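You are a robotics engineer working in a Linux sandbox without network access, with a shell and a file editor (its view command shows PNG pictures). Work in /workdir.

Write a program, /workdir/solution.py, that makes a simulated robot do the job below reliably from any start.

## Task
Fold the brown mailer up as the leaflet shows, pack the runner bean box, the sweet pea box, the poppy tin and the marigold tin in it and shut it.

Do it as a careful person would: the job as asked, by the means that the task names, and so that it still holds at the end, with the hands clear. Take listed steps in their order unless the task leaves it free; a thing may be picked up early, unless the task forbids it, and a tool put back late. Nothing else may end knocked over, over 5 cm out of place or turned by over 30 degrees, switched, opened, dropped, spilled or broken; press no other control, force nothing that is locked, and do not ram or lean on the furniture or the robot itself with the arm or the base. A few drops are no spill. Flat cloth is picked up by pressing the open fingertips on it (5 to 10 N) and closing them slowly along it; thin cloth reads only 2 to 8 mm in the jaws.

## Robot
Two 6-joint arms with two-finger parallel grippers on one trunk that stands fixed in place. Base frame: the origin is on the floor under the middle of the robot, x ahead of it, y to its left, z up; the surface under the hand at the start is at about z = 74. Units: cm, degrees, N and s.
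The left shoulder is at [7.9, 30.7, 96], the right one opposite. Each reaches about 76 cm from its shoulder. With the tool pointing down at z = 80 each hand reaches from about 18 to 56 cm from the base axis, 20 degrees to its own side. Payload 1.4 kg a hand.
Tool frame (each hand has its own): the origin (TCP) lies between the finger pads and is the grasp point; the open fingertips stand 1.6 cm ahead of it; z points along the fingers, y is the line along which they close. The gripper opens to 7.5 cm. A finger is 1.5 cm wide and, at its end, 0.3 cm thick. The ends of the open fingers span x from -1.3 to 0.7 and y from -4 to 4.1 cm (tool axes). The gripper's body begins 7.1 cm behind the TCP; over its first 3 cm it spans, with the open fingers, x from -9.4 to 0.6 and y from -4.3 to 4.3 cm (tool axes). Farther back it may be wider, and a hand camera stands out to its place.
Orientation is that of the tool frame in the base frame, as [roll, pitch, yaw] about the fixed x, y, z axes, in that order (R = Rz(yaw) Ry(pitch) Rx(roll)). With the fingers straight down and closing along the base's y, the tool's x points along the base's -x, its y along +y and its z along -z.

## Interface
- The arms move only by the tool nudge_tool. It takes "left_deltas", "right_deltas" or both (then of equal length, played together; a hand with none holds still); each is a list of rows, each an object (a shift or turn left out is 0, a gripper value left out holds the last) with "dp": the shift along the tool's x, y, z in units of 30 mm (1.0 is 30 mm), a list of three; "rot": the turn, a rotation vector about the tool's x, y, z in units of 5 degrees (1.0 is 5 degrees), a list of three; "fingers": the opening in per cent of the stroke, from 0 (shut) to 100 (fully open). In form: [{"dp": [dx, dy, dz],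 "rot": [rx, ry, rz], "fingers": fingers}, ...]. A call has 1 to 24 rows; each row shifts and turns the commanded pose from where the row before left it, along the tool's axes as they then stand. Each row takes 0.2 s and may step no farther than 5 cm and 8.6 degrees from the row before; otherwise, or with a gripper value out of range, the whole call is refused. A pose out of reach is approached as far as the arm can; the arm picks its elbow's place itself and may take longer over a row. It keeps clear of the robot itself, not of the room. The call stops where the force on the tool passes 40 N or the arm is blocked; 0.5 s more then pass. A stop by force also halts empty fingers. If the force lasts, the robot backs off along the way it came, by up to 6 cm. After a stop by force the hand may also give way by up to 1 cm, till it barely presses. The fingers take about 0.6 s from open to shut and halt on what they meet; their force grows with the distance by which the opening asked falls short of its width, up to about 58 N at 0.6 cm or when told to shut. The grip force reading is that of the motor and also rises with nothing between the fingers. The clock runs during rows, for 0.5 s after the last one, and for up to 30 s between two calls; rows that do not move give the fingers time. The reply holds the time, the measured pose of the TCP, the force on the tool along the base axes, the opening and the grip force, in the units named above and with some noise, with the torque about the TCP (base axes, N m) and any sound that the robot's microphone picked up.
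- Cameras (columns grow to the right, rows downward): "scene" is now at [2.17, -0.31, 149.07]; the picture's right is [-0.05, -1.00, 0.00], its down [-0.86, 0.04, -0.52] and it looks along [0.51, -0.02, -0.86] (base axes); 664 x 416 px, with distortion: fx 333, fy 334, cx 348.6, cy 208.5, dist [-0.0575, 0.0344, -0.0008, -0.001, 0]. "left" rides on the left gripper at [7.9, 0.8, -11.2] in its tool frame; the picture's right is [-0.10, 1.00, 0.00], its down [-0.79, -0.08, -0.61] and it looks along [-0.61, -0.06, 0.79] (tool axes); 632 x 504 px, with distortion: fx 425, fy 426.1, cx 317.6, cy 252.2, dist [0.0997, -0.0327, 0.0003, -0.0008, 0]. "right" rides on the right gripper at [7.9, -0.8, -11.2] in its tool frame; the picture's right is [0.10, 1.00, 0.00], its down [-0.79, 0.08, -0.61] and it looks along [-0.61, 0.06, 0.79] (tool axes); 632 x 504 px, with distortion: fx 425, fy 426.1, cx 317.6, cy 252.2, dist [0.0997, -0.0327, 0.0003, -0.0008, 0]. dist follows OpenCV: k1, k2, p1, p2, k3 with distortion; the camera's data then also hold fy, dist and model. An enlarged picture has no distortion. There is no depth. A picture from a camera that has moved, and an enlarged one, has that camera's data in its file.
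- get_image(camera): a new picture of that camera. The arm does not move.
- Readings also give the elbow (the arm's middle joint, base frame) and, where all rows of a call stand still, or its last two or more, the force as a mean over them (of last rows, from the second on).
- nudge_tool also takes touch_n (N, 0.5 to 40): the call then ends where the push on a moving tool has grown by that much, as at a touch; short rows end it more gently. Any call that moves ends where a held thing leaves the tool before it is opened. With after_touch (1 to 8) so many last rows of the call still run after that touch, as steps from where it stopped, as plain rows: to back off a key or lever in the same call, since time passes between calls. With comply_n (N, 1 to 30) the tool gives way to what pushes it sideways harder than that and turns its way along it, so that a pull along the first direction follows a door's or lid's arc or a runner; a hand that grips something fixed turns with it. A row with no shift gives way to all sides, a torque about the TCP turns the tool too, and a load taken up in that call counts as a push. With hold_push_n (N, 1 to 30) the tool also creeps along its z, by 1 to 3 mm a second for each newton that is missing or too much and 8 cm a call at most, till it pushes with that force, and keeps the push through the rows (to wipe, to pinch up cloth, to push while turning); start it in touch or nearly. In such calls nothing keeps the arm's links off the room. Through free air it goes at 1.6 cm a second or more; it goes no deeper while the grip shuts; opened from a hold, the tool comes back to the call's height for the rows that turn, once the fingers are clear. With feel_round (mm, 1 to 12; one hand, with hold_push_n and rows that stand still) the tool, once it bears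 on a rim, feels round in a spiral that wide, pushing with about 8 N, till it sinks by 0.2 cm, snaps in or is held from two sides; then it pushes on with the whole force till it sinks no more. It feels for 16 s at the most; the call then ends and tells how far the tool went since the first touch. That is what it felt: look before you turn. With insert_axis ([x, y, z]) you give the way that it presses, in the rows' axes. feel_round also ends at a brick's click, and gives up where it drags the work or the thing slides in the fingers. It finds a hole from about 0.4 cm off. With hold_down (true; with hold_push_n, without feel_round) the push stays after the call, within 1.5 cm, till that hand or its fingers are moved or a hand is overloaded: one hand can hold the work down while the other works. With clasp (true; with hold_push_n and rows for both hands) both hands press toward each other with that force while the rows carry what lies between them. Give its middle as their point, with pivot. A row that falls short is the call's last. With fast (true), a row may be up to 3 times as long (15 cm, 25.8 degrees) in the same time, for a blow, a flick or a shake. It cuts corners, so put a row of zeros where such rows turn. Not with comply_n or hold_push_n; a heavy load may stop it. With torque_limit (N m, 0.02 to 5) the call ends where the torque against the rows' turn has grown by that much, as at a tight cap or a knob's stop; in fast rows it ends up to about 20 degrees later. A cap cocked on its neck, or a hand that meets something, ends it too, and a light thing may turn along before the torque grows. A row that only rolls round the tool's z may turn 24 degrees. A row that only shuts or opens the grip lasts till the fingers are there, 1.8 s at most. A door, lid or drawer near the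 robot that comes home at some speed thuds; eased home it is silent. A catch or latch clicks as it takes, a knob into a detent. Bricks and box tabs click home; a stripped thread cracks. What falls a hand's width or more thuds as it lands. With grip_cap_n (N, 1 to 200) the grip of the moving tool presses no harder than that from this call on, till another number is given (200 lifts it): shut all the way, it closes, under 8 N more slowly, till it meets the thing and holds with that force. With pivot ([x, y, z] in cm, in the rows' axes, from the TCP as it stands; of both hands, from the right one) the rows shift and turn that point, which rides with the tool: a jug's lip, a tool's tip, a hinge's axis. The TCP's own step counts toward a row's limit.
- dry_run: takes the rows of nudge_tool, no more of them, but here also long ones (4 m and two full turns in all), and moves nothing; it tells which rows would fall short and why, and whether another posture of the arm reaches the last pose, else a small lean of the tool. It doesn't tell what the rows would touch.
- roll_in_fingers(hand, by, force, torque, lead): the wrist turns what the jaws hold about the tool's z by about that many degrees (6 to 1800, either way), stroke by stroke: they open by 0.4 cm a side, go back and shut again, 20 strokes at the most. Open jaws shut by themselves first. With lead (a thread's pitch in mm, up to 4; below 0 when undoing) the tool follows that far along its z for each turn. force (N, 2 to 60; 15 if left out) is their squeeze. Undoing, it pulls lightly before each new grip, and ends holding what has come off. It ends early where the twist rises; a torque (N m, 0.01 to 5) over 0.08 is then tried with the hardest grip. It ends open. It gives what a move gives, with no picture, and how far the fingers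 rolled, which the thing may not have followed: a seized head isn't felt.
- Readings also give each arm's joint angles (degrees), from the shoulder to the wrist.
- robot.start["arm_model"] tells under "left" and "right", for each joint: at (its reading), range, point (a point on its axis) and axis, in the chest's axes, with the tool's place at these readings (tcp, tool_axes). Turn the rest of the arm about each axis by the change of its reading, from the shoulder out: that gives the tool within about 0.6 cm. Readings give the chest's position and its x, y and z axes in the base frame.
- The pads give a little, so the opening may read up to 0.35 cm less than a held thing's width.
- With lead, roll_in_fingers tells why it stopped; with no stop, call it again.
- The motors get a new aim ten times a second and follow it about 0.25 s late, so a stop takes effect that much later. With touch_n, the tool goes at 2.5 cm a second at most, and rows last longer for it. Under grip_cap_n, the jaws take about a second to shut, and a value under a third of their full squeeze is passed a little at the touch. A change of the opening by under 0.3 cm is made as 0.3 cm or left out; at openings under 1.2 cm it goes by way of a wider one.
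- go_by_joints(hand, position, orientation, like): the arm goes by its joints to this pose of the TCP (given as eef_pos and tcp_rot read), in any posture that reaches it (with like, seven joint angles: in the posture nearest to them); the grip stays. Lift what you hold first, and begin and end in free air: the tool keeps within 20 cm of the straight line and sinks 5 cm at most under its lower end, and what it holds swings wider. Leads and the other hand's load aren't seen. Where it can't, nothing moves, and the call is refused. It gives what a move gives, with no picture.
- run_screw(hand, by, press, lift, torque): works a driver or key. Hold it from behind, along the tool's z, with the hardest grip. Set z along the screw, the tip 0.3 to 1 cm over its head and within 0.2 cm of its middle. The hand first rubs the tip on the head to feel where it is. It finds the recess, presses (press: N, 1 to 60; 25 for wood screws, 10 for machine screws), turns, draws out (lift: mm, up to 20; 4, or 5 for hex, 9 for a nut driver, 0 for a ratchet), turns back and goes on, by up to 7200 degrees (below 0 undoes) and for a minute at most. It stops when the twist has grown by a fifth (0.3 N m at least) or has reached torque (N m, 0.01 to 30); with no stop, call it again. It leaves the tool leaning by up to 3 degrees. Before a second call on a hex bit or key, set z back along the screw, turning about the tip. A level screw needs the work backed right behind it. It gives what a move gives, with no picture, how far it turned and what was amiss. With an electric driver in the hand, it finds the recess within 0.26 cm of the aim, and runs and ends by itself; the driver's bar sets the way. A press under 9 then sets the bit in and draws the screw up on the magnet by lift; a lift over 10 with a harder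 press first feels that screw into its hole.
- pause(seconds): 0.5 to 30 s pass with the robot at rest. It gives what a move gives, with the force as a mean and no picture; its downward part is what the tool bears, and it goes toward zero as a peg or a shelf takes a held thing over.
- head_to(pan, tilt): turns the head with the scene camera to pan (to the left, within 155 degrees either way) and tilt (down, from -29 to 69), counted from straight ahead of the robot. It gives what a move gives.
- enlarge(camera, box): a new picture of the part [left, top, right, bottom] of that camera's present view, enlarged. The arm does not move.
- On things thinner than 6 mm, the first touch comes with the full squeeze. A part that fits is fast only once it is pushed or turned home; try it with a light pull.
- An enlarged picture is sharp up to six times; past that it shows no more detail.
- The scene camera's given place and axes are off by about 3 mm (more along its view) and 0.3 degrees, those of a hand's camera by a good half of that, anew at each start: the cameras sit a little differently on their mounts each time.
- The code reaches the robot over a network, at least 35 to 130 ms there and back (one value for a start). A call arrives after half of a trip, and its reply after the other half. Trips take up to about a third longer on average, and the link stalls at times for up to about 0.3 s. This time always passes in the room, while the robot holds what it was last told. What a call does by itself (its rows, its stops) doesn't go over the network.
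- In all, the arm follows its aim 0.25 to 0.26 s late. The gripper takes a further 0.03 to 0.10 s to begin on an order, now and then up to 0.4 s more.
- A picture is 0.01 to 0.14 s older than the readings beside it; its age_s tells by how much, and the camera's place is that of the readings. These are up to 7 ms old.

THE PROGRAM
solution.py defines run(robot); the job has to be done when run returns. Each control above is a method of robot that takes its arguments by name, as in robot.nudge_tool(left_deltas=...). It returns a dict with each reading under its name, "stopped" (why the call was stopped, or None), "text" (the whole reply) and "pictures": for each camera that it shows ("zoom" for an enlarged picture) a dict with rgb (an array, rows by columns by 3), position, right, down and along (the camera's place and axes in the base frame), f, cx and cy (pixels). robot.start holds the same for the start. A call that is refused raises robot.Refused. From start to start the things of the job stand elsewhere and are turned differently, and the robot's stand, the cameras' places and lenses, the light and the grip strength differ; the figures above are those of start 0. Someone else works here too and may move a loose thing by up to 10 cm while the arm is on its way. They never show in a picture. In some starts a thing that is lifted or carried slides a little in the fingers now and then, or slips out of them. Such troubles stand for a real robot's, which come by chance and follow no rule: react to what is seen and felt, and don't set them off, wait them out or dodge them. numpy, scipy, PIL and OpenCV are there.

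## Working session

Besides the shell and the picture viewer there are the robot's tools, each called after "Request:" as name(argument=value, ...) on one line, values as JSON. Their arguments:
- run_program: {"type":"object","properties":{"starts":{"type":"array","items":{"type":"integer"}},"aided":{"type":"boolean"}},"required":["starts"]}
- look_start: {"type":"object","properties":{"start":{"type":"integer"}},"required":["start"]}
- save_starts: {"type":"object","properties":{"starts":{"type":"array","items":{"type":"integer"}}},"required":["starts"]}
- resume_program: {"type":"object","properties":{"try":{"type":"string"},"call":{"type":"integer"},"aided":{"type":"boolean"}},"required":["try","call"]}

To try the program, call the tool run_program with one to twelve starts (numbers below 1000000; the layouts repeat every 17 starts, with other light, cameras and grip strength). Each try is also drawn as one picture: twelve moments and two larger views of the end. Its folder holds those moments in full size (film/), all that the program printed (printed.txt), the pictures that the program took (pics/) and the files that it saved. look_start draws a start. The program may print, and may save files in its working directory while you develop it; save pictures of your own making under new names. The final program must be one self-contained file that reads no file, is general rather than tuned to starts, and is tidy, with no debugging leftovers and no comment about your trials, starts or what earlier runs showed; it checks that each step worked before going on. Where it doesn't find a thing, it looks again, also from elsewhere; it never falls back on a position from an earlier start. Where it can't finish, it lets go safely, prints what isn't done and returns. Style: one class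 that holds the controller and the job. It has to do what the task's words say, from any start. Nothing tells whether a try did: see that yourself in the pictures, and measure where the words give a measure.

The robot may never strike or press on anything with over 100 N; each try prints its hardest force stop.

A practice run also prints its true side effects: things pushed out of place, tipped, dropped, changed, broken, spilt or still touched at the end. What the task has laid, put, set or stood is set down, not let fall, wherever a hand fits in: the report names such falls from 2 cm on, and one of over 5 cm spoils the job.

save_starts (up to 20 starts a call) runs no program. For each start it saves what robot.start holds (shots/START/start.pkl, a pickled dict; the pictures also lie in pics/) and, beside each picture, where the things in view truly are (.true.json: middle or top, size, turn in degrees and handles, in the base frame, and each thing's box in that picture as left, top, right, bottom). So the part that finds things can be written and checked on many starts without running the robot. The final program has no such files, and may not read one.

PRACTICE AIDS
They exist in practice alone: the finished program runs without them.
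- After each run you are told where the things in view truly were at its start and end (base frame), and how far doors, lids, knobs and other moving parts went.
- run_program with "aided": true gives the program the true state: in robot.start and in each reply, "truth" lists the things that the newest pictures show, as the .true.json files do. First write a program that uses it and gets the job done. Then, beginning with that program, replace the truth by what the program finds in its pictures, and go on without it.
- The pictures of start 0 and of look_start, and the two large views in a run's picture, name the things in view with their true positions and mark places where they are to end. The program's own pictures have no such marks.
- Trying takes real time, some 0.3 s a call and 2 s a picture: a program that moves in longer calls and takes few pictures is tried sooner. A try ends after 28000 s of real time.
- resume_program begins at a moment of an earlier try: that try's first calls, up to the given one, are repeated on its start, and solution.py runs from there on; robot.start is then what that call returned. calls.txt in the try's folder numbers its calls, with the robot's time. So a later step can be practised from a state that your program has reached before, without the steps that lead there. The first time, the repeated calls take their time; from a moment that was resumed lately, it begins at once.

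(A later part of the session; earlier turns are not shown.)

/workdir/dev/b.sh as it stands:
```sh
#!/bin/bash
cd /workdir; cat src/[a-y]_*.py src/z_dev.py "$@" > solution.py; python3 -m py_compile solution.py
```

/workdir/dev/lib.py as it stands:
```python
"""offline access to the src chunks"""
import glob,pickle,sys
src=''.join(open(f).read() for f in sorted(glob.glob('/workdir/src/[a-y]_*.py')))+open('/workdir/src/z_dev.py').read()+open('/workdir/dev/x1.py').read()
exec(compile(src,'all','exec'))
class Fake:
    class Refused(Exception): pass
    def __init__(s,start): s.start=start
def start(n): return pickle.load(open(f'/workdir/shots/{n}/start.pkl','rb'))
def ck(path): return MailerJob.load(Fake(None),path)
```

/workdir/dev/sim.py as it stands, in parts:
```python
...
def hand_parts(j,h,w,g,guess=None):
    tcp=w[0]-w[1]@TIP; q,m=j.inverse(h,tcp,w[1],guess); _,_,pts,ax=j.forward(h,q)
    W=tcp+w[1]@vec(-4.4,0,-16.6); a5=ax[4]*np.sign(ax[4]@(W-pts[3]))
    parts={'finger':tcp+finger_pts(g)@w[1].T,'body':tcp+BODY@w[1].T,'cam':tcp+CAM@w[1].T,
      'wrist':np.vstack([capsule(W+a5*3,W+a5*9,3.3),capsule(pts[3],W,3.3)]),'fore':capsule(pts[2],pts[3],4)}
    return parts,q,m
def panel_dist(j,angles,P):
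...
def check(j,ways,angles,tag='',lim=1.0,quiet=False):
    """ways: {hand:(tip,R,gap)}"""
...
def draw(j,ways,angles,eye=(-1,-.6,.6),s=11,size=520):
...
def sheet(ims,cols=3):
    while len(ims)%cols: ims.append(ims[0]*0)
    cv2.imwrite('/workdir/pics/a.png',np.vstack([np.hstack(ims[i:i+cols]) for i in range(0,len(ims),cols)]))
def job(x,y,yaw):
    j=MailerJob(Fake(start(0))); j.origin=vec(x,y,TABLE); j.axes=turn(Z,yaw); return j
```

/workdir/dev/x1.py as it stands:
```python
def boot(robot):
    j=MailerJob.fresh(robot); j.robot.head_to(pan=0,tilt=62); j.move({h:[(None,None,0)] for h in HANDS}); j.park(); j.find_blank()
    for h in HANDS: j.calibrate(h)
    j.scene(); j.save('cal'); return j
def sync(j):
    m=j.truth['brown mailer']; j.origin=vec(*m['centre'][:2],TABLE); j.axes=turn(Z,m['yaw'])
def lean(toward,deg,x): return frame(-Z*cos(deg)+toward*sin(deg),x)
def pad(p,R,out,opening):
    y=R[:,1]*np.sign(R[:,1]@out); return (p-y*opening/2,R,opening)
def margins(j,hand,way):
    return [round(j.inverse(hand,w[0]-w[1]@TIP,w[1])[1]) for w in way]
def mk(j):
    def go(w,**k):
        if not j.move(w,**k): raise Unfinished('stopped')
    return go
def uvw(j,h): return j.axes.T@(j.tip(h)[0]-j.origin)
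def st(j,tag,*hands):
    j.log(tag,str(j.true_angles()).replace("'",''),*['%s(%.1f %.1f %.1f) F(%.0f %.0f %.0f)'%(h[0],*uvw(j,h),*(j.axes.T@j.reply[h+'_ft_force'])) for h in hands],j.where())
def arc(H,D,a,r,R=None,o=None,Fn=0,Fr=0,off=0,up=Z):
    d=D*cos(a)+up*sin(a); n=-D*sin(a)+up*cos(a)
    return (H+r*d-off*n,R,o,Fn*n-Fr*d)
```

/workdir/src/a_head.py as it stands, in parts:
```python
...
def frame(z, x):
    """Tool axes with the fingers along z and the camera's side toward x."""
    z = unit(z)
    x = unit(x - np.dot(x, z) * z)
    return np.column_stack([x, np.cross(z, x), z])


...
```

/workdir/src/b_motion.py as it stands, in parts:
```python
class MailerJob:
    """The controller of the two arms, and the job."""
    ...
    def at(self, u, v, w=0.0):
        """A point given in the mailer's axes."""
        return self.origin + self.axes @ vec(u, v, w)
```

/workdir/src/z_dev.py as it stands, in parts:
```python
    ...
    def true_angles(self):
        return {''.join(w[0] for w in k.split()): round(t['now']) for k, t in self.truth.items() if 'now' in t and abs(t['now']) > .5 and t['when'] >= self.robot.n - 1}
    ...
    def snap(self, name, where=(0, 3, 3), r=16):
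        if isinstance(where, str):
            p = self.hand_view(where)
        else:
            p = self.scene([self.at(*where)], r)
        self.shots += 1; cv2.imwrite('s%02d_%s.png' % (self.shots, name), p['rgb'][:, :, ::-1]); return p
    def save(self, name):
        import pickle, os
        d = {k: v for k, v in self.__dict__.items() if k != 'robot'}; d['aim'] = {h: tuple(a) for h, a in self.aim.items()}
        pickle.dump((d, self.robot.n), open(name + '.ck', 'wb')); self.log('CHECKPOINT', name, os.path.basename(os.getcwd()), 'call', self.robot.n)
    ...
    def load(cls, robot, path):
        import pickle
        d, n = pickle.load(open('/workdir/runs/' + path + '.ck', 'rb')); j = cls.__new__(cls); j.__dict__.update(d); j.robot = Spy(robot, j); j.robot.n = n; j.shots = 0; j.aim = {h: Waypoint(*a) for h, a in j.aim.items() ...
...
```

Request:
resume_program(try="026_start3", call=51, aided=true)

```text
start 3: the program ran to its end; ended at 97 s after 17 calls; force stops 0; side effects: none; picture: runs/030_start3/film.png
truly, at the start (base frame, cm): brown mailer middle [42.8, -4.8, 74.1], turned 15.0 degrees; runner bean box middle [44.5, 31.6, 75.0], turned -125.0 degrees; brown mailer inside top [42.7, -4.4, 74.3], turned 15.0 degrees; sweet pea box middle [24.1, 35.1, 74.9], turned -125.0 degrees; poppy tin middle [36.2, -25.3, 74.8], turned 72.0 degrees; marigold tin middle [29.0, -36.9, 74.8], turned 46.0 degrees; brown mailer left lid wing middle [27.8, 8.9, 74.1], turned to 0.0 degrees (shut 90.0, open 0.0); brown mailer lid middle [38.5, 11.6, 74.1], turned to -0.0 degrees (shut 90.0, open 0.0); brown mailer tuck flap middle [36.5, 19.4, 74.1], turned to -0.0 degrees (shut 90.0, open 0.0); brown mailer left front ear middle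 [33.1, -16.0, 74.1], turned to -0.0 degrees (shut 90.0, open 0.0); brown mailer left wall top middle [27.1, -8.9, 74.1], turned to 0.0 degrees (shut 90.0, open 0.0); brown mailer left outer wall middle [30.2, -8.1, 74.1], turned to -0.0 degrees (shut 90.0, open 0.0); brown mailer left inner wall middle [24.0, -9.7, 74.1], turned to 0.0 degrees (shut 90.0, open 0.0); brown mailer left back ear middle [28.8, 0.2, 74.1], turned to 0.0 degrees (shut 90.0, open 0.0); brown mailer back wall middle [40.6, 3.5, 74.1], turned to -0.0 degrees (shut 90.0, open 0.0); brown mailer right lid wing middle [49.2, 14.5, 74.1], turned to 0.0 degrees (shut 90.0, open 0.0)
truly, at the end (base frame, cm): brown mailer middle [43.0, -5.5, 74.1], turned 16.0 degrees; brown mailer inside top [42.9, -5.1, 74.3], turned 16.0 degrees; sweet pea box middle [24.1, 35.1, 74.9], turned -125.0 degrees; poppy tin middle [36.2, -25.3, 74.8], turned 72.0 degrees; marigold tin middle [29.0, -36.9, 74.8], turned 46.0 degrees; brown mailer back wall middle [41.3, 0.6, 77.0], turned to 76.6 degrees (shut 90.0, open 0.0); brown mailer lid middle [41.2, 0.6, 85.3], turned to 19.9 degrees (shut 90.0, open 0.0); brown mailer front wall middle [45.2, -13.0, 76.0], turned to 40.4 degrees (shut 90.0, open 0.0); brown mailer left front ear middle [33.4, -16.3, 75.9], turned to -0.0 degrees (shut 90.0, open 0.0); brown mailer left back ear middle [29.5, -2.8, 76.8], turned to -0.6 degrees (shut 90.0, open 0.0); brown mailer left lid wing middle [30.6, -2.5, 85.3], turned to 0.1 degrees (shut 90.0, open 0.0); brown mailer tuck flap middle [41.5, -0.2, 93.2], turned to -0.3 degrees (shut 90.0, open 0.0); brown mailer right lid wing middle [51.9, 3.7, 85.3], turned to 0.0 degrees (shut 90.0, open 0.0); brown mailer right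 back ear middle [53.0, 4.0, 76.8], turned to -0.6 degrees (shut 90.0, open 0.0); brown mailer right front ear middle [56.9, -9.6, 75.9], turned to -0.0 degrees (shut 90.0, open 0.0); brown mailer left outer wall middle [30.5, -9.1, 74.2], turned to 0.0 degrees (shut 90.0, open 0.0)
truly, parts that move: brown mailer left lid wing turns from 90 (shut) to 0 (open) degrees: 0 at the start, 0 to 0.1 on the way, 0.1 at the end; brown mailer lid turns from 90 (shut) to 0 (open) degrees: -0 at the start, -0 to 37.2 on the way, 19.9 at the end; brown mailer tuck flap turns from 90 (shut) to 0 (open) degrees: -0 at the start, -0.3 to 6.1 on the way, -0.3 at the end; brown mailer left front ear turns from 90 (shut) to 0 (open) degrees: -0 at the start, -0 to -0 on the way, -0 at the end; brown mailer left wall top turns from 90 (shut) to 0 (open) degrees: 0 at the start, 0 to 0 on the way, 0 at the end; brown mailer left outer wall turns from 90 (shut) to 0 (open) degrees: -0 at the start, -0 to 0.9 on the way, 0 at the end; brown mailer left inner wall turns from 90 (shut) to 0 (open) degrees: 0 at the start, 0 to 0 on the way, -0 at the end; brown mailer left back ear turns from 90 (shut) to 0 (open) degrees: 0 at the start, -7.1 to 0.1 on the way, -0.6 at the end
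[79] held {low: 1, bw: 6, fw: 41} l(-3.2 29.2 0.9) F(-1 -0 1) r(-3.2 -2.8 0.1) F(0 -1 15) box 0.0 0.0 0.1/0
[81] 15 {l: 6, tf: 1, low: 1, bw: 17, fw: 41} l(-2.9 23.0 4.9) F(1 1 -2) box 0.0 0.0 0.1/0
[82] 30 {l: 21, tf: 6, low: 1, bw: 19, fw: 40} l(-2.8 19.8 9.3) F(-1 9 4) box 0.1 -0.1 0.1/0
[84] 42 {l: 36, low: 1, bw: 22, fw: 40} l(-3.0 15.4 9.3) F(-3 2 1) box 0.1 -0.1 0.1/0
[85] 55 {l: 37, low: 1, bw: 43, fw: 40} l(-3.1 10.4 7.6) F(3 4 -1) box 0.1 -0.1 0.1/0
[86] 75 {l: 27, low: 1, bw: 77, fw: 40} l(-3.0 6.6 7.2) F(-0 5 3) box 0.1 -0.1 0.1/0
[87] 95 {l: 24, low: 1, bw: 96, fw: 40} l(-3.0 4.6 6.8) F(-1 4 3) box 0.1 -0.1 0.1/0
[88] 120 {l: 23, low: 1, bw: 117, fw: 40} l(-3.0 2.4 6.0) F(-0 1 5) box 0.1 -0.1 0.1/0
[92] left {l: 21, low: 1, bw: 120, fw: 40} l(-2.9 2.6 5.3) F(0 -0 7) box 0.1 -0.1 0.1/0
[93] 140 {l: 21, lbe: -1, bw: 135, fw: 40} l(-2.9 1.5 4.4) F(-1 1 8) box 0.1 -0.1 0.1/0
[94] 155 {l: 21, lbe: -4, bw: 138, fw: 40, rbe: -4} l(-2.5 0.6 4.2) F(-1 3 10) box 0.0 -0.6 0.1/1
[94] 168 {l: 21, lbe: -7, bw: 140, fw: 40, rbe: -7} l(-1.9 -0.0 4.0) F(-1 3 11) box 0.0 -1.1 0.1/2
[96] rest {l: 20, lbe: -1, bw: 77, fw: 40, rbe: -1} l(-3.1 17.0 4.8) F(1 -1 -3) box 0.0 -1.1 0.1/2
[96] CHECKPOINT bw 030_start3 call 68
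```

```bash
cd /workdir
cat > dev/s3.py <<'EOF'
exec(open('/workdir/dev/sim.py').read())
ims=[]
for xc in (41,45):
  j=job(xc,0,-90); U,V=j.axes[:,0],j.axes[:,1]; print('---',xc)
  def ori(tu,tv,x): return frame(-Z+U*np.tan(np.radians(tu))+V*np.tan(np.radians(tv)),x)
  RH=ori(35,20,-V)
  RP=ori(-15,12,U)
  for a in (30,60,100,140):
    p=arc(j.at(0,-5.65,.15),-V,a-(15 if a<70 else 0),5.8 if a<70 else 4.8,off=.2)[0]
    W={'left':(j.at(-7.5,1,.4),RH,0),'right':pad(p,RP,-V,2)}; A=dict(front=a,back=77,lid=20); check(j,W,A,a,2)
    if xc==41 and a in(30,140): ims+= [draw(j,W,A,(-1,0,.3)),draw(j,W,A,(0,0,1)),draw(j,W,A,(0,-1,0.1))]
sheet(ims)
EOF
python3 dev/s3.py
```

```text
--- 41
30 l q[ 19  38 120  -8  65  31] m55 finger/floor -0.2 finger/lid 1.3 finger/lbe 0.9 finger/lw -0.8 finger/lo 1.5 body/lid 0.9 body/lw -1.2 | r q[ 55  31 117  13  91 -37] m58 finger/front -2.2 | hands 4.6
60 l q[ 19  38 120  -8  65  31] m55 finger/floor -0.2 finger/lid 1.3 finger/lbe 0.9 finger/lw -0.8 finger/lo 1.5 body/lid 0.9 body/lw -1.2 | r q[ 53  29 113  19  90 -39] m62 finger/front -1.2 | hands 5.7
100 l q[ 19  38 120  -8  65  31] m55 finger/floor -0.2 finger/lid 1.3 finger/lbe 0.9 finger/lw -0.8 finger/lo 1.5 body/lid 0.9 body/lw -1.2 | r q[ 47  33 104  24  89 -44] m64 finger/front -1.3 | hands 4.5
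140 l q[ 19  38 120  -8  65  31] m55 finger/floor -0.2 finger/front 0.1 finger/lid 1.3 finger/lfe -0.1 finger/lbe 0.9 finger/lw -0.8 finger/lo 1.5 body/lid 0.9 body/lfe 1.8 body/lw -1.2 | r q[ 44  39  98  24  88 -47] m64 finger/front -0.1 | hands 3.3
--- 45
30 l q[ 17  44 109  -1  64  29] m62 finger/floor -0.2 finger/lid 1.3 finger/lbe 0.9 finger/lw -0.8 finger/lo 1.5 body/lid 0.9 body/lw -1.2 wrist/lw 2.0 | r q[ 50  35 110  16  89 -42] m65 finger/front -2.2 | hands 4.6
60 l q[ 17  44 109  -1  64  29] m62 finger/floor -0.2 finger/lid 1.3 finger/lbe 0.9 finger/lw -0.8 finger/lo 1.5 body/lid 0.9 body/lw -1.2 wrist/lw 2.0 | r q[ 48  33 106  22  89 -43] m66 finger/front -1.2 | hands 5.7
100 l q[ 17  44 109  -1  64  29] m62 finger/floor -0.2 finger/lid 1.3 finger/lbe 0.9 finger/lw -0.8 finger/lo 1.5 body/lid 0.9 body/lw -1.2 wrist/lw 2.0 | r q[ 43  38  95  28  87 -48] m60 finger/front -1.3 | hands 4.5
140 l q[ 17  44 109  -1  64  29] m62 finger/floor -0.2 finger/front 0.1 finger/lid 1.3 finger/lfe -0.1 finger/lbe 0.9 finger/lw -0.8 finger/lo 1.5 body/lid 0.9 body/lfe 1.8 body/lw -1.2 wrist/lw 2.0 | r q[ 41  44  88  29  87 -50] m59 finger/front -0.1 | hands 3.3
```

View /workdir/pics/a.png

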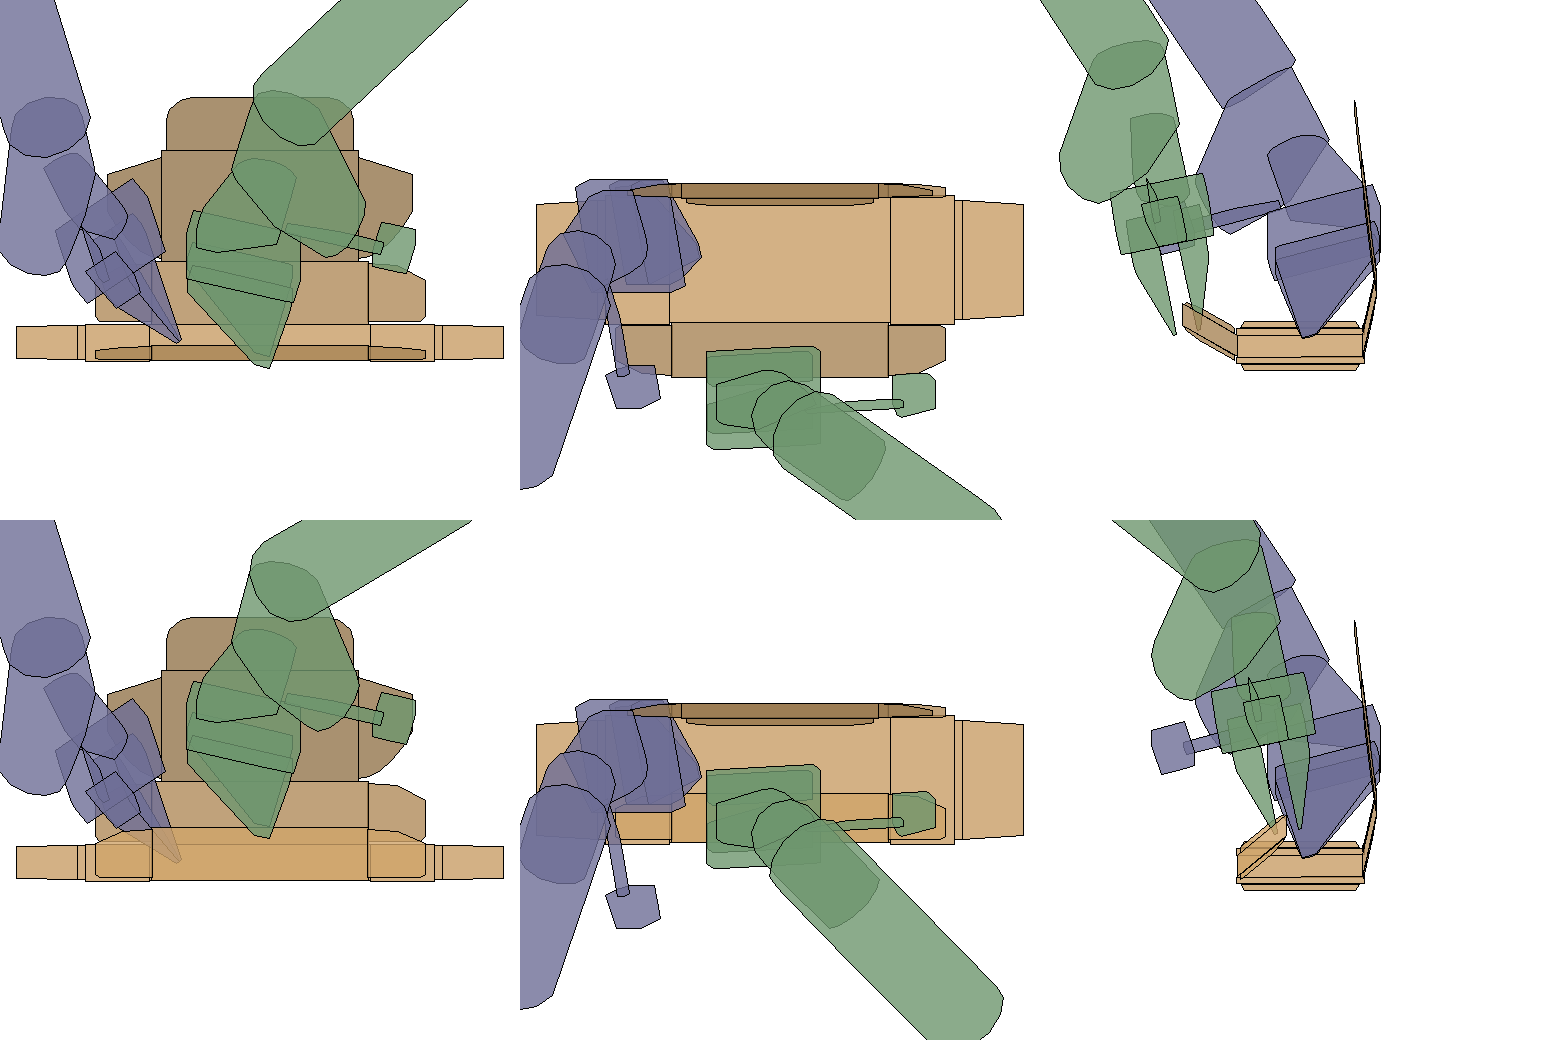

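```bash
cd /workdir
cat > dev/s2.py <<'EOF'
exec(open('/workdir/dev/sim.py').read())
j=job(38,-6,0); U,V=j.axes[:,0],j.axes[:,1]; ims=[]
RL=lean(-V,56,-U); RH=lean(-V,20,-U); RF=lean(V,56,-U)
for a in (20,90,145):
    W={'left':(j.at(-3,3,.4),RH,0),'right':arc(j.at(-3,-5.65,.15),-V,a,4.3,RF,0,off=.45)}; A=dict(front=a,back=38); check(j,W,A,a,2)
ims.append(draw(j,W,A,(-1,0,.1)))
for v,w in ((26,2),(22,2),(18,2),(15,2),(12,2),(10,2.5),(9,3.3)):
    P=np.vstack(list(hand_parts(j,'left',(j.at(-3,v,w),RL),0)[0].values()))
    for b in range(37,90):
        d=panel_dist(j,dict(back=b),P)
        if min(d['back'],d['lid'],d['flap'])>0: break
    check(j,{'left':(j.at(-3,v,w),RL,0)},dict(back=b),(v,w,b),1.5)
    if v==12: ims.append(draw(j,{'left':(j.at(-3,v,w),RL,0)},dict(back=b),(-1,0,.1)))
for b,f in ((120,145),(125,145),(125,110),(125,80),(130,80)):
    W={'left':arc(j.at(-3,5.65,.15),V,b,5,RL,0,off=.45),'right':arc(j.at(-3,-5.65,.15),-V,f,4.3,RF,0,off=.45)}; A=dict(front=f,back=b,lid=0); check(j,W,A,(b,f),3)
    if f==110: ims.append(draw(j,W,A,(-1,0,.1)))
sheet(ims)
EOF
python3 dev/s2.py
```

```text
20 l q[39 46 95 25 75 41] m63 finger/floor 0.0 finger/back 2.0 | r q[ -2  45 118  19  34  -3] m32 finger/front -0.7 | hands 12.5
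90 l q[39 46 95 25 75 41] m63 finger/floor 0.0 finger/back 2.0 | r q[  5  38 122  13  34   9] m32 finger/front 0.2 | hands 9.1
145 l q[39 46 95 25 75 41] m63 finger/floor 0.0 finger/back 2.0 | r q[ 11  40 123   0  36  19] m34 finger/front 0.2 | hands 5.3
(26, 2, 37) l q[ -9  46 114  33  35 -15] m33
(22, 2, 37) l q[ -2  44 118  21  34  -3] m32
(18, 2, 37) l q[  5  43 122   9  34   9] m32
(15, 2, 37) l q[ 10  42 123   0  35  18] m33 body/lid 0.6 body/flap 0.2
(12, 2, 44) l q[ 15  43 123  -7  37  26] m35 body/lid 0.2 body/flap 0.5
(10, 2.5, 51) l q[ 18  42 123 -10  38  30] m36 finger/back 1.5 finger/lid 1.4 body/lid 0.2 body/flap 1.0 wrist/flap 0.2
(9, 3.3, 56) l q[ 20  41 123 -10  39  33] m37 finger/back 0.6 finger/lid 0.8 body/lid 0.1 body/flap 1.1 wrist/flap 0.5
(120, 145) l q[ 28  41 119 -15  43  43] m41 finger/back 0.3 finger/lid 0.5 | r q[ 11  40 123   0  36  19] m34 finger/floor 2.5 finger/front 0.2 | hands 5.9
(125, 145) l q[ 28  41 119 -15  43  44] m41 finger/back 0.3 finger/lid 0.6 | r q[ 11  40 123   0  36  19] m34 finger/floor 2.5 finger/front 0.2 | hands 5.5
(125, 110) l q[ 28  41 119 -15  43  44] m41 finger/back 0.3 finger/lid 0.6 | r q[  7  38 123   9  35  13] m33 finger/front 0.2 | hands 7.5
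(125, 80) l q[ 28  41 119 -15  43  44] m41 finger/back 0.3 finger/lid 0.6 | r q[  4  38 121  15  34   6] m32 finger/front 0.1 | hands 9.7
(130, 80) l q[ 29  42 119 -16  43  44] m41 finger/back 0.3 finger/lid 0.6 | r q[  4  38 121  15  34   6] m32 finger/front 0.1 | hands 9.3
```

```bash
cd /workdir && cat > dev/e13.py <<'EOF'
def run(robot):
    j=MailerJob.load(robot,'018_start3/cal'); go=mk(j)
    U,V=j.axes[:,0],j.axes[:,1]; L,F='left','right'
    RL=lean(-V,50,-U); RF=lean(V,54,-U); RS=lean(V,8,-U); RH=lean(-V,20,-U)
    H=j.at(-3.5,5.65,0)
    def S(a,r,Fn=0,Fr=0,dw=0):
        p,_,_,f=arc(H,-V,a,r,Fn=Fn,Fr=Fr); return pad(p+dw*Z,RS,-V,7.5)+(f,)
    go({L:[(j.at(-3,7.5,8),RL,0),(j.at(-3,7.5,1.5),RL),(j.at(-3,7.5,.5),RL,0,-12*Z)],F:[S(0,18.5,dw=8),S(0,18.3,dw=1.5),S(0,18,-3)]})
    go({F:[S(0,17.1,-3,7)]},step=1); st(j,'push',F)
    go({F:[S(a,17.1,2.5,7) for a in (5,12,22,32,45,58,70,80)]},step=2); st(j,'up',F)
    go({F:[S(68,17.1,0,5),S(55,17.1,0,4),S(45,17.1,0,0),S(36,18.5),S(25,21)]},step=2.5); st(j,'rest',F)
    go({F:[(j.at(-3,-15,3),RF,0),(j.at(-3,-13,1),RF),(j.at(-3,-9.3,.7),RF)],L:[(j.at(-3,7.5,.5),RL),(j.at(-3,7,3),RH),(j.at(-3,4,3.5),RH)]}); st(j,'under',F)
    go({L:[arc(j.at(-3,5.65,.15),-V,a,2.8,off=-.2) for a in (40,20)]+[(j.at(-3,2.8,.5),RH,0,-16*Z)]},step=1); st(j,'held',F,L)
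    Hf=j.at(-3,-5.65,.15)
    for a in (30,60,95,125,145):
        go({F:[arc(Hf,-V,a-15,4.5,Fn=6,off=.4),arc(Hf,-V,a,4.5,Fn=7,off=.4)]},step=1.5); st(j,a,F)
    go({F:[arc(Hf,-V,143,4.5,Fn=11,Fr=5,off=.4)]}); st(j,'press',F)
    RL=lean(-V,56,-U)
    go({L:[(j.at(-3,2.8,.5),RH),(j.at(-3,4,6),RH),(j.at(-3,14,17),RH),(j.at(-3,27,17),lean(-V,35,-U)),(j.at(-3,27,8),lean(-V,50,-U)),(j.at(-3,25,2.5),RL),(j.at(-3,15,2.2),RL)]}); st(j,'round',L)
    Hb=j.at(-3,5.65,.15)
    go({L:[(j.at(-3,11,2.4),RL),arc(Hb,V,50,5,Fn=2,off=.4)]},step=2); st(j,'in',L)
    for a in (75,100,125):
        go({L:[arc(Hb,V,a,5,Fn=6,off=.4)]},step=2); st(j,a,L)
    go({L:[arc(Hb,V,128,5,Fn=6,Fr=4,off=.4)]})
    go({F:[arc(Hf,-V,a,4.5,off=.45) for a in (135,110,80,55)]+[(j.at(-3,-14,5),lean(V,50,-U)),(j.at(-3,-21,8),lean(V,25,-U))]},step=2); st(j,'left',L)
    go({L:[arc(Hb,V,145,5,Fn=10,Fr=4,off=.4)]},step=1); st(j,145,L)
    go({L:[arc(Hb,V,a,5.3,off=.5) for a in (135,110,85,55)]+[(j.at(-3,17,5),None)]},step=3); st(j,'rest',L)
    j.snap('b',(0,3,6),18)
    j.save('walls')
EOF
dev/b.sh dev/x1.py dev/e13.py
```

```text
(no output)
```

Request:
resume_program(try="018_start3", call=40, aided=true)

```text
start 3: the program ran to its end; ended at 96 s after 22 calls; force stops 0; side effects: none; picture: runs/031_start3/film.png
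truly, at the start (base frame, cm): brown mailer middle [42.8, -4.8, 74.1], turned 15.0 degrees; runner bean box middle [44.5, 31.6, 75.0], turned -125.0 degrees; brown mailer inside top [42.7, -4.4, 74.3], turned 15.0 degrees; sweet pea box middle [24.1, 35.1, 74.9], turned -125.0 degrees; poppy tin middle [36.2, -25.3, 74.8], turned 72.0 degrees; marigold tin middle [29.0, -36.9, 74.8], turned 46.0 degrees; brown mailer left lid wing middle [27.8, 8.9, 74.1], turned to 0.0 degrees (shut 90.0, open 0.0); brown mailer lid middle [38.5, 11.6, 74.1], turned to -0.0 degrees (shut 90.0, open 0.0); brown mailer tuck flap middle [36.5, 19.4, 74.1], turned to -0.0 degrees (shut 90.0, open 0.0); brown mailer left front ear middle [33.1, -16.0, 74.1], turned to -0.0 degrees (shut 90.0, open 0.0); brown mailer left wall top middle [27.1, -8.9, 74.1], turned to 0.0 degrees (shut 90.0, open 0.0); brown mailer left outer wall middle [30.2, -8.1, 74.1], turned to -0.0 degrees (shut 90.0, open 0.0); brown mailer left inner wall middle [24.0, -9.7, 74.1], turned to 0.0 degrees (shut 90.0, open 0.0); brown mailer left back ear middle [28.8, 0.2, 74.1], turned to 0.0 degrees (shut 90.0, open 0.0); brown mailer back wall middle [40.6, 3.5, 74.1], turned to -0.0 degrees (shut 90.0, open 0.0); brown mailer right lid wing middle [49.2, 14.5, 74.1], turned to 0.0 degrees (shut 90.0, open 0.0)
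truly, at the end (base frame, cm): brown mailer middle [42.3, -3.0, 76.4], turned 15.0 degrees; runner bean box middle [44.5, 31.6, 75.0], turned -125.0 degrees; brown mailer inside top [42.2, -2.6, 76.4], turned 15.0 degrees; sweet pea box middle [24.1, 35.1, 74.9], turned -125.0 degrees; poppy tin middle [36.2, -25.3, 74.8], turned 72.0 degrees; marigold tin middle [29.0, -36.9, 74.8], turned 46.0 degrees; brown mailer lid middle [37.9, 12.9, 74.2], turned to -0.1 degrees (shut 90.0, open 0.0); brown mailer left lid wing middle [27.2, 10.1, 74.2], turned to 0.1 degrees (shut 90.0, open 0.0); brown mailer tuck flap middle [35.8, 20.7, 74.2], turned to 0.0 degrees (shut 90.0, open 0.0); brown mailer back wall middle [40.1, 4.9, 74.2], turned to 23.0 degrees (shut 90.0, open 0.0); brown mailer left back ear middle [28.4, 1.5, 74.2], turned to 0.1 degrees (shut 90.0, open 0.0); brown mailer right lid wing middle [48.6, 15.9, 74.2], turned to 0.0 degrees (shut 90.0, open 0.0); brown mailer front wall middle [44.1, -9.7, 80.9], turned to 30.3 degrees (shut 90.0, open 0.0); brown mailer right back ear middle [52.0, 7.9, 74.2], turned to 0.0 degrees (shut 90.0, open 0.0); brown mailer left front ear middle [32.3, -12.8, 80.8], turned to -0.0 degrees (shut 90.0, open 0.0); brown mailer left outer wall middle [29.7, -6.4, 76.4], turned to 0.7 degrees (shut 90.0, open 0.0)
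truly, parts that move: brown mailer left lid wing turns from 90 (shut) to 0 (open) degrees: 0 at the start, 0 to 0.1 on the way, 0.1 at the end; brown mailer lid turns from 90 (shut) to 0 (open) degrees: -0 at the start, -0.3 to 0.4 on the way, -0.1 at the end; brown mailer tuck flap turns from 90 (shut) to 0 (open) degrees: -0 at the start, -0 to -0 on the way, 0 at the end; brown mailer left front ear turns from 90 (shut) to 0 (open) degrees: -0 at the start, -0 to -0 on the way, -0 at the end; brown mailer left wall top turns from 90 (shut) to 0 (open) degrees: 0 at the start, 0 to 0 on the way, -0 at the end; brown mailer left outer wall turns from 90 (shut) to 0 (open) degrees: -0 at the start, -0 to 5 on the way, 0.7 at the end; brown mailer left inner wall turns from 90 (shut) to 0 (open) degrees: 0 at the start, 0 to 0 on the way, -0 at the end; brown mailer left back ear turns from 90 (shut) to 0 (open) degrees: 0 at the start, 0 to 0.1 on the way, 0.1 at the end
[58] push {} r(-3.5 -7.4 0.7) F(3 -6 1) box 0.1 -0.0 0.2/0
[62] up {low: 2, bw: 77, fw: 7} r(-3.7 6.4 17.4) F(-3 -3 6) box 0.1 4.4 5.7/0 tilt 77
[65] rest {low: 1, bw: 32, fw: 1} r(-3.5 -9.6 9.7) F(4 -0 1) box 0.1 0.9 3.2/0 tilt 32
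[68] under {low: 1, bw: 26, fw: 1} r(-3.0 -9.4 0.4) F(7 -4 -2) box 0.1 0.6 2.7/0 tilt 27
[70] held {low: 2, bw: 27, fw: 6} r(-3.0 -9.5 0.2) F(2 -1 -2) l(-3.4 3.8 0.4) F(1 0 19) box 0.1 -0.0 0.8/0 tilt 6
[71] 30 {low: 4, bw: 27, fw: 9} r(-2.9 -8.4 3.9) F(5 -5 -5) box 0.1 0.2 1.8/0 tilt 17
[72] 60 {low: 5, bw: 27, fw: 12} r(-2.9 -7.3 5.5) F(4 -8 -2) box 0.1 0.5 2.4/0 tilt 23
[74] 95 {low: 5, bw: 27, fw: 14} r(-2.9 -5.7 5.2) F(-0 -12 2) box 0.1 0.6 2.7/0 tilt 26
[74] 125 {low: 3, bw: 27, fw: 43} r(-2.4 -5.2 3.2) F(1 -12 2) box 0.3 0.9 1.3/2 tilt 12
[76] 145 {low: 1, bw: 28, fw: 60} r(-2.5 -4.8 0.3) F(1 -9 0) box 0.2 1.1 0.1/1
[77] press {low: 1, bw: 28, fw: 60} r(-2.4 -4.9 0.1) F(2 -8 8) box 0.2 1.1 0.2/1
[82] round {low: 1, bw: 28, fw: 30} l(-3.2 15.1 2.3) F(-2 1 3) box 0.3 2.3 2.8/1 tilt 28
[84] in {low: 1, bw: 28, fw: 30} l(-3.1 8.7 4.4) F(-1 0 -3) box 0.3 2.3 2.8/1 tilt 28
[85] 75 {low: 1, bw: 28, fw: 30} l(-2.8 5.6 6.8) F(-0 0 -1) box 0.3 2.3 2.8/1 tilt 28
[86] 100 {low: 1, bw: 28, fw: 30, row: 1} l(-2.8 3.8 6.3) F(-2 -0 -3) box 0.3 2.3 2.8/1 tilt 28
[87] 125 {low: 1, bw: 28, fw: 30, row: 1} l(-3.2 2.9 3.9) F(0 1 2) box 0.3 2.3 2.8/1 tilt 28
[92] left {low: 1, bw: 27, fw: 30} l(-3.8 4.1 1.6) F(0 0 0) box -0.0 1.6 1.9/0 tilt 18
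[93] 145 {low: 1, bw: 22, fw: 30} l(-3.7 3.3 0.4) F(-0 1 5) box 0.0 1.3 0.1/0
[96] rest {low: 1, bw: 23, fw: 30} l(-2.8 17.1 4.8) F(2 -3 -2) box 0.0 1.8 2.4/0 tilt 23
[96] CHECKPOINT walls 031_start3 call 62
```

```bash
cd /workdir && cat > dev/s2.py <<'EOF'
exec(open('/workdir/dev/sim.py').read())
j=job(38,-6,0); U,V=j.axes[:,0],j.axes[:,1]; ims=[]
RF=lean(V,56,-U)
for ln in (30,38,45):
  for b in (33,40):
    RH=lean(-V,ln,-U)
    W={'left':(j.at(-3,.3,.4),RH,0),'right':arc(j.at(-3,-5.65,.15),-V,145,4.3,RF,0,off=.45)}; A=dict(front=145,back=b); check(j,W,A,(ln,b),3)
EOF
python3 dev/s2.py
python3 - <<'EOF'
s=open('/workdir/dev/e13.py').read()
s=s.replace("RH=lean(-V,20,-U)","RH=lean(-V,34,-U)")
s=s.replace("S(45,17.1,0,0),S(36,18.5),S(25,21)]","S(45,17.1,0,0),S(36,18.8),S(26,25)]")
s=s.replace("F:[(j.at(-3,-15,3),RF,0),","F:[(j.at(-3,-15,10),RS,0),(j.at(-3,-15,3),RF,0),")
s=s.replace("(j.at(-3,4,3.5),RH)]","(j.at(-3,2.5,5),RH)]")
s=s.replace("-V,a,2.8,off=-.2) for a in (40,20)]+[(j.at(-3,2.8,.5),RH,0,-16*Z)]","-V,a,5.4,off=-.2) for a in (40,20,5)]+[(j.at(-3,0,.5),RH,0,-18*Z)]")
s=s.replace("(j.at(-3,2.8,.5),RH),(j.at(-3,4,6),RH)","(j.at(-3,0.3,.5),RH),(j.at(-3,4,6),RH)")
s=s.replace("st(j,a,F)\n","st(j,a,F)\n        assert j.true_angles().get('fw',0)>a-25\n")
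open('/workdir/dev/e13.py','w').write(s)
EOF
dev/b.sh dev/x1.py dev/e13.py
```

```text
(30, 33) l q[39 47 99 14 67 43] m65 finger/floor -0.0 finger/front 1.7 | r q[ 11  40 123   0  36  19] m34 finger/floor 2.5 finger/front 0.2 | hands 3.0
(30, 40) l q[39 47 99 14 67 43] m65 finger/floor -0.0 finger/front 1.7 body/back 2.4 body/lid 2.4 wrist/lid 1.5 wrist/flap 2.1 | r q[ 11  40 123   0  36  19] m34 finger/floor 2.5 finger/front 0.2 | hands 3.0
(38, 33) l q[ 36  47 105   4  60  43] m58 finger/floor -0.0 finger/front 2.0 finger/back 2.9 body/back 1.8 body/lid 1.8 wrist/lid 0.6 wrist/flap 1.4 | r q[ 11  40 123   0  36  19] m34 finger/floor 2.5 finger/front 0.2 | hands 3.2
(38, 40) l q[ 36  47 105   4  60  43] m58 finger/floor -0.0 finger/front 2.0 finger/back 2.6 body/back 1.1 body/lid 1.1 body/rw 3.0 wrist/lid -1.2 wrist/flap 0.4 | r q[ 11  40 123   0  36  19] m34 finger/floor 2.5 finger/front 0.2 | hands 3.2
(45, 33) l q[ 35  47 109  -6  54  44] m52 finger/floor -0.1 finger/front 2.3 finger/back 2.1 finger/lid 2.8 body/back 0.6 body/lid 0.7 body/rw 2.8 wrist/lid -1.7 wrist/flap -0.1 wrist/lw 2.7 | r q[ 11  40 123   0  36  19] m34 finger/floor 2.5 finger/front 0.2 | hands 3.4
(45, 40) l q[ 35  47 109  -6  54  44] m52 finger/floor -0.1 finger/front 2.3 finger/back 1.7 finger/lid 2.2 body/back -0.0 body/lid 0.1 body/flap 3.0 body/rw 2.7 cam/lid 2.9 cam/lw 2.6 wrist/lid -2.7 wrist/flap -2.2 wrist/lw 1.7 | r q[ 11  40 123   0  36  19] m34 finger/floor 2.5 finger/front 0.2 | hands 3.4
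```

Request:
resume_program(try="018_start3", call=40, aided=true)

```text
start 3: the program ran to its end; ended at 97 s after 22 calls; force stops 0; side effects: none; picture: runs/032_start3/film.png
truly, at the start (base frame, cm): brown mailer middle [42.8, -4.8, 74.1], turned 15.0 degrees; runner bean box middle [44.5, 31.6, 75.0], turned -125.0 degrees; brown mailer inside top [42.7, -4.4, 74.3], turned 15.0 degrees; sweet pea box middle [24.1, 35.1, 74.9], turned -125.0 degrees; poppy tin middle [36.2, -25.3, 74.8], turned 72.0 degrees; marigold tin middle [29.0, -36.9, 74.8], turned 46.0 degrees; brown mailer left lid wing middle [27.8, 8.9, 74.1], turned to 0.0 degrees (shut 90.0, open 0.0); brown mailer lid middle [38.5, 11.6, 74.1], turned to -0.0 degrees (shut 90.0, open 0.0); brown mailer tuck flap middle [36.5, 19.4, 74.1], turned to -0.0 degrees (shut 90.0, open 0.0); brown mailer left front ear middle [33.1, -16.0, 74.1], turned to -0.0 degrees (shut 90.0, open 0.0); brown mailer left wall top middle [27.1, -8.9, 74.1], turned to 0.0 degrees (shut 90.0, open 0.0); brown mailer left outer wall middle [30.2, -8.1, 74.1], turned to -0.0 degrees (shut 90.0, open 0.0); brown mailer left inner wall middle [24.0, -9.7, 74.1], turned to 0.0 degrees (shut 90.0, open 0.0); brown mailer left back ear middle [28.8, 0.2, 74.1], turned to 0.0 degrees (shut 90.0, open 0.0); brown mailer back wall middle [40.6, 3.5, 74.1], turned to -0.0 degrees (shut 90.0, open 0.0); brown mailer right lid wing middle [49.2, 14.5, 74.1], turned to 0.0 degrees (shut 90.0, open 0.0)
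truly, at the end (base frame, cm): brown mailer middle [43.8, -9.2, 74.2], turned 15.0 degrees; runner bean box middle [44.5, 31.6, 75.0], turned -125.0 degrees; brown mailer inside top [43.7, -8.9, 74.3], turned 15.0 degrees; sweet pea box middle [24.1, 35.1, 74.9], turned -125.0 degrees; poppy tin middle [36.2, -25.3, 74.8], turned 72.0 degrees; marigold tin middle [29.0, -36.9, 74.8], turned 46.0 degrees; brown mailer front wall middle [45.3, -14.9, 77.0], turned to 85.1 degrees (shut 90.0, open 0.0); brown mailer lid middle [41.2, 0.5, 84.5], turned to -0.0 degrees (shut 90.0, open 0.0); brown mailer left front ear middle [33.5, -18.3, 76.9], turned to -4.4 degrees (shut 90.0, open 0.0); brown mailer left lid wing middle [30.5, -2.3, 84.6], turned to 0.1 degrees (shut 90.0, open 0.0); brown mailer tuck flap middle [40.4, 3.6, 91.9], turned to -1.2 degrees (shut 90.0, open 0.0); brown mailer back wall middle [42.0, -2.7, 76.8], turned to 66.7 degrees (shut 90.0, open 0.0); brown mailer left back ear middle [30.2, -5.9, 76.7], turned to 0.0 degrees (shut 90.0, open 0.0); brown mailer right lid wing middle [51.9, 3.4, 84.6], turned to 0.0 degrees (shut 90.0, open 0.0); brown mailer right front ear middle [57.2, -12.0, 76.9], turned to -4.4 degrees (shut 90.0, open 0.0); brown mailer left outer wall middle [31.2, -12.6, 74.2], turned to -0.0 degrees (shut 90.0, open 0.0)
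truly, parts that move: brown mailer left lid wing turns from 90 (shut) to 0 (open) degrees: 0 at the start, 0 to 0.1 on the way, 0.1 at the end; brown mailer lid turns from 90 (shut) to 0 (open) degrees: -0 at the start, -0 to 3.1 on the way, -0 at the end; brown mailer tuck flap turns from 90 (shut) to 0 (open) degrees: -0 at the start, -1.5 to -0 on the way, -1.2 at the end; brown mailer left front ear turns from 90 (shut) to 0 (open) degrees: -0 at the start, -16.4 to -0 on the way, -4.4 at the end; brown mailer left wall top turns from 90 (shut) to 0 (open) degrees: 0 at the start, 0 to 0 on the way, -0 at the end; brown mailer left outer wall turns from 90 (shut) to 0 (open) degrees: -0 at the start, -0 to 2.3 on the way, -0 at the end; brown mailer left inner wall turns from 90 (shut) to 0 (open) degrees: 0 at the start, 0 to 0 on the way, -0 at the end; brown mailer left back ear turns from 90 (shut) to 0 (open) degrees: 0 at the start, 0 to 0 on the way, 0 at the end
[58] push {} r(-3.6 -7.4 0.7) F(-1 -7 2) box 0.1 -0.0 0.2/0
[62] up {low: 2, bw: 77, fw: 7} r(-3.7 6.4 17.4) F(-2 -3 6) box 0.1 4.4 5.7/0 tilt 77
[65] rest {low: 1, bw: 32, fw: 1} r(-3.5 -13.1 11.4) F(2 -0 0) box 0.1 0.9 3.2/0 tilt 32
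[68] under {low: 1, bw: 31, fw: 1, row: 1} r(-3.2 -9.3 0.5) F(6 -4 -2) box 0.1 0.8 3.1/0 tilt 31
[71] held {low: 1, bw: 30, fw: 22, row: 1} r(-3.2 -9.6 0.1) F(2 -1 -2) l(-3.4 0.8 -0.1) F(-2 3 22) box 0.2 -0.1 0.1/0
[72] 30 {low: 1, bw: 30, fw: 43, row: 1} r(-3.2 -8.5 2.4) F(-1 -1 -6) box 0.2 -0.1 0.1/0
[74] 60 {low: 1, bw: 30, fw: 63, row: 1} r(-3.2 -7.6 3.4) F(-3 -3 -3) box 0.2 -0.1 0.1/0
[75] 95 {low: 1, bw: 30, fw: 102, row: 1} r(-3.2 -4.8 4.6) F(3 -5 0) box 0.2 -0.1 0.1/0
[76] 125 {bw: 30, fw: 131} r(-3.4 -2.8 3.5) F(1 -5 2) box 0.2 -0.1 0.1/0
[77] 145 {lfe: -5, bw: 30, fw: 137, rfe: -5} r(-3.4 -2.5 3.1) F(-1 -6 7) box 0.2 -0.1 0.1/0
[78] press {lfe: -12, bw: 30, fw: 141, rfe: -12} r(-3.3 -2.6 2.7) F(-2 -2 12) box 0.2 -0.1 0.1/0
[84] round {l: 1, lfe: -14, bw: 36, fw: 143, rfe: -12} l(-3.0 15.2 2.1) F(-1 1 2) box 0.2 -0.1 0.1/0
[85] in {l: 3, tf: -2, lfe: -15, bw: 54, fw: 144} l(-2.8 8.8 4.2) F(-0 3 -2) box 0.1 -0.1 0.1/-1
[86] 75 {l: 1, tf: -2, lfe: -16, bw: 76, fw: 144} l(-2.9 6.9 5.3) F(-1 4 -2) box 0.1 -0.1 0.2/-1
[87] 100 {l: 1, tf: -2, lfe: -16, bw: 100, fw: 144} l(-2.8 4.8 5.6) F(-1 4 3) box 0.1 -0.1 0.1/-1
[88] 125 {l: 1, tf: -2, lfe: -16, bw: 121, fw: 144} l(-3.3 3.6 3.9) F(2 3 0) box 0.1 -0.1 0.1/-1
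[93] left {l: 1, tf: -1, lfe: -4, bw: 125, fw: 86} l(-3.3 3.7 3.1) F(-0 3 6) box 0.1 -0.1 0.1/-1
[94] 145 {tf: -1, lfe: -4, bw: 68, fw: 85} l(-3.5 3.8 0.2) F(-0 6 7) box -0.4 -3.2 0.1/-4
[97] rest {tf: -1, lfe: -4, bw: 67, fw: 85, rfe: -4} l(-3.2 17.1 5.0) F(1 -3 -3) box -0.1 -4.5 0.2/0
[97] CHECKPOINT walls 032_start3 call 62
```

```bash
cd /workdir && cat > dev/s2.py <<'EOF'
exec(open('/workdir/dev/sim.py').read())
for xc,y,yaw in ((33,-6,0),(43,-6,0),(43,-6,8),(43,-6,-8),(33,-6,8),(43,-4.8,15),(43,-2,8)):
  j=job(xc,y,yaw); U,V=j.axes[:,0],j.axes[:,1]; ims=[]
  for ln in (60,66):
    RF=lean(V,ln,-U)
    W={'right':arc(j.at(-3,-5.65,.15),-V,141,4.3,RF,0,off=.45)}; A=dict(front=141,back=139,lid=1); check(j,W,A,(xc,yaw,ln),3)
  check(j,{'right':(j.at(-3,-9.5,.5),lean(V,54,-U),0)},{},'   ',-9)
EOF
python3 dev/s2.py
```

```text
(33, 0, 60) r q[ 11  37 137 -13  32  22] m30 finger/floor 2.7 finger/front 0.2 finger/lid 1.7 finger/flap 1.9 body/lid 0.7 body/flap 0.2
(33, 0, 66) r q[ 10  41 137 -19  26  23] m24 finger/floor 2.7 finger/front 0.2 finger/lid 2.5 finger/flap 2.7 body/lid 1.5 body/flap 1.2 body/table 2.8
    r q[ -1  40 132   8  36  -1] m34
(43, 0, 60) r q[  8  48 109   9  31  16] m29 finger/floor 2.7 finger/front 0.2 finger/lid 1.7 finger/flap 1.9 body/lid 0.7 body/flap 0.2
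(43, 0, 66) r q[  7  51 109   5  25  17] m23 finger/floor 2.7 finger/front 0.2 finger/lid 2.5 finger/flap 2.7 body/lid 1.5 body/flap 1.2 body/table 2.8
    r q[  0  51 104  25  36  -1] m34
(43, 8, 60) r q[ 8 54 95 30 30  1] m28 finger/floor 2.7 finger/front 0.2 finger/lid 1.7 finger/flap 1.9 body/lid 0.7 body/flap 0.2
(43, 8, 66) r q[ 7 57 94 31 24 -2] m22 finger/floor 2.7 finger/front 0.2 finger/lid 2.5 finger/flap 2.7 body/lid 1.5 body/flap 1.2 body/table 2.8
    r q[  0  58  89  44  37 -13] m35
(43, -8, 60) r q[  9  44 120 -11  34  31] m32 finger/floor 2.7 finger/front 0.2 finger/lid 1.7 finger/flap 1.9 body/lid 0.7 body/flap 0.2
(43, -8, 66) r q[  8  47 122 -20  28  35] m26 finger/floor 2.7 finger/front 0.2 finger/lid 2.5 finger/flap 2.7 body/lid 1.5 body/flap 1.2 body/table 2.8
    r q[  0  46 118   5  37  13] m35
(33, 8, 60) r q[ 11  40 126   8  30   6] m28 finger/floor 2.7 finger/front 0.2 finger/lid 1.7 finger/flap 1.9 body/lid 0.7 body/flap 0.2
(33, 8, 66) r q[  9  44 125   8  24   3] m22 finger/floor 2.7 finger/front 0.2 finger/lid 2.5 finger/flap 2.7 body/lid 1.5 body/flap 1.2 body/table 2.8
    r q[  0  45 120  25  37 -13] m35
(43, 15, 60) r q[10 60 82 46 30 -9] m28 finger/floor 2.7 finger/front 0.2 finger/lid 1.7 finger/flap 1.9 body/lid 0.7 body/flap 0.2
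(43, 15, 66) r q[  9  64  79  50  25 -14] m23 finger/floor 2.7 finger/front 0.2 finger/lid 2.5 finger/flap 2.7 body/lid 1.5 body/flap 1.2 body/table 2.8
    r q[  3  65  74  57  38 -20] m31
(43, 8, 60) r q[14 53 97 20 30 11] m28 finger/floor 2.7 finger/front 0.2 finger/lid 1.7 finger/flap 1.9 body/lid 0.7 body/flap 0.2
(43, 8, 66) r q[13 56 97 18 24 11] m22 finger/floor 2.7 finger/front 0.2 finger/lid 2.5 finger/flap 2.7 body/lid 1.5 body/flap 1.2 body/table 2.8
    r q[ 6 57 91 35 36 -4] m34
```

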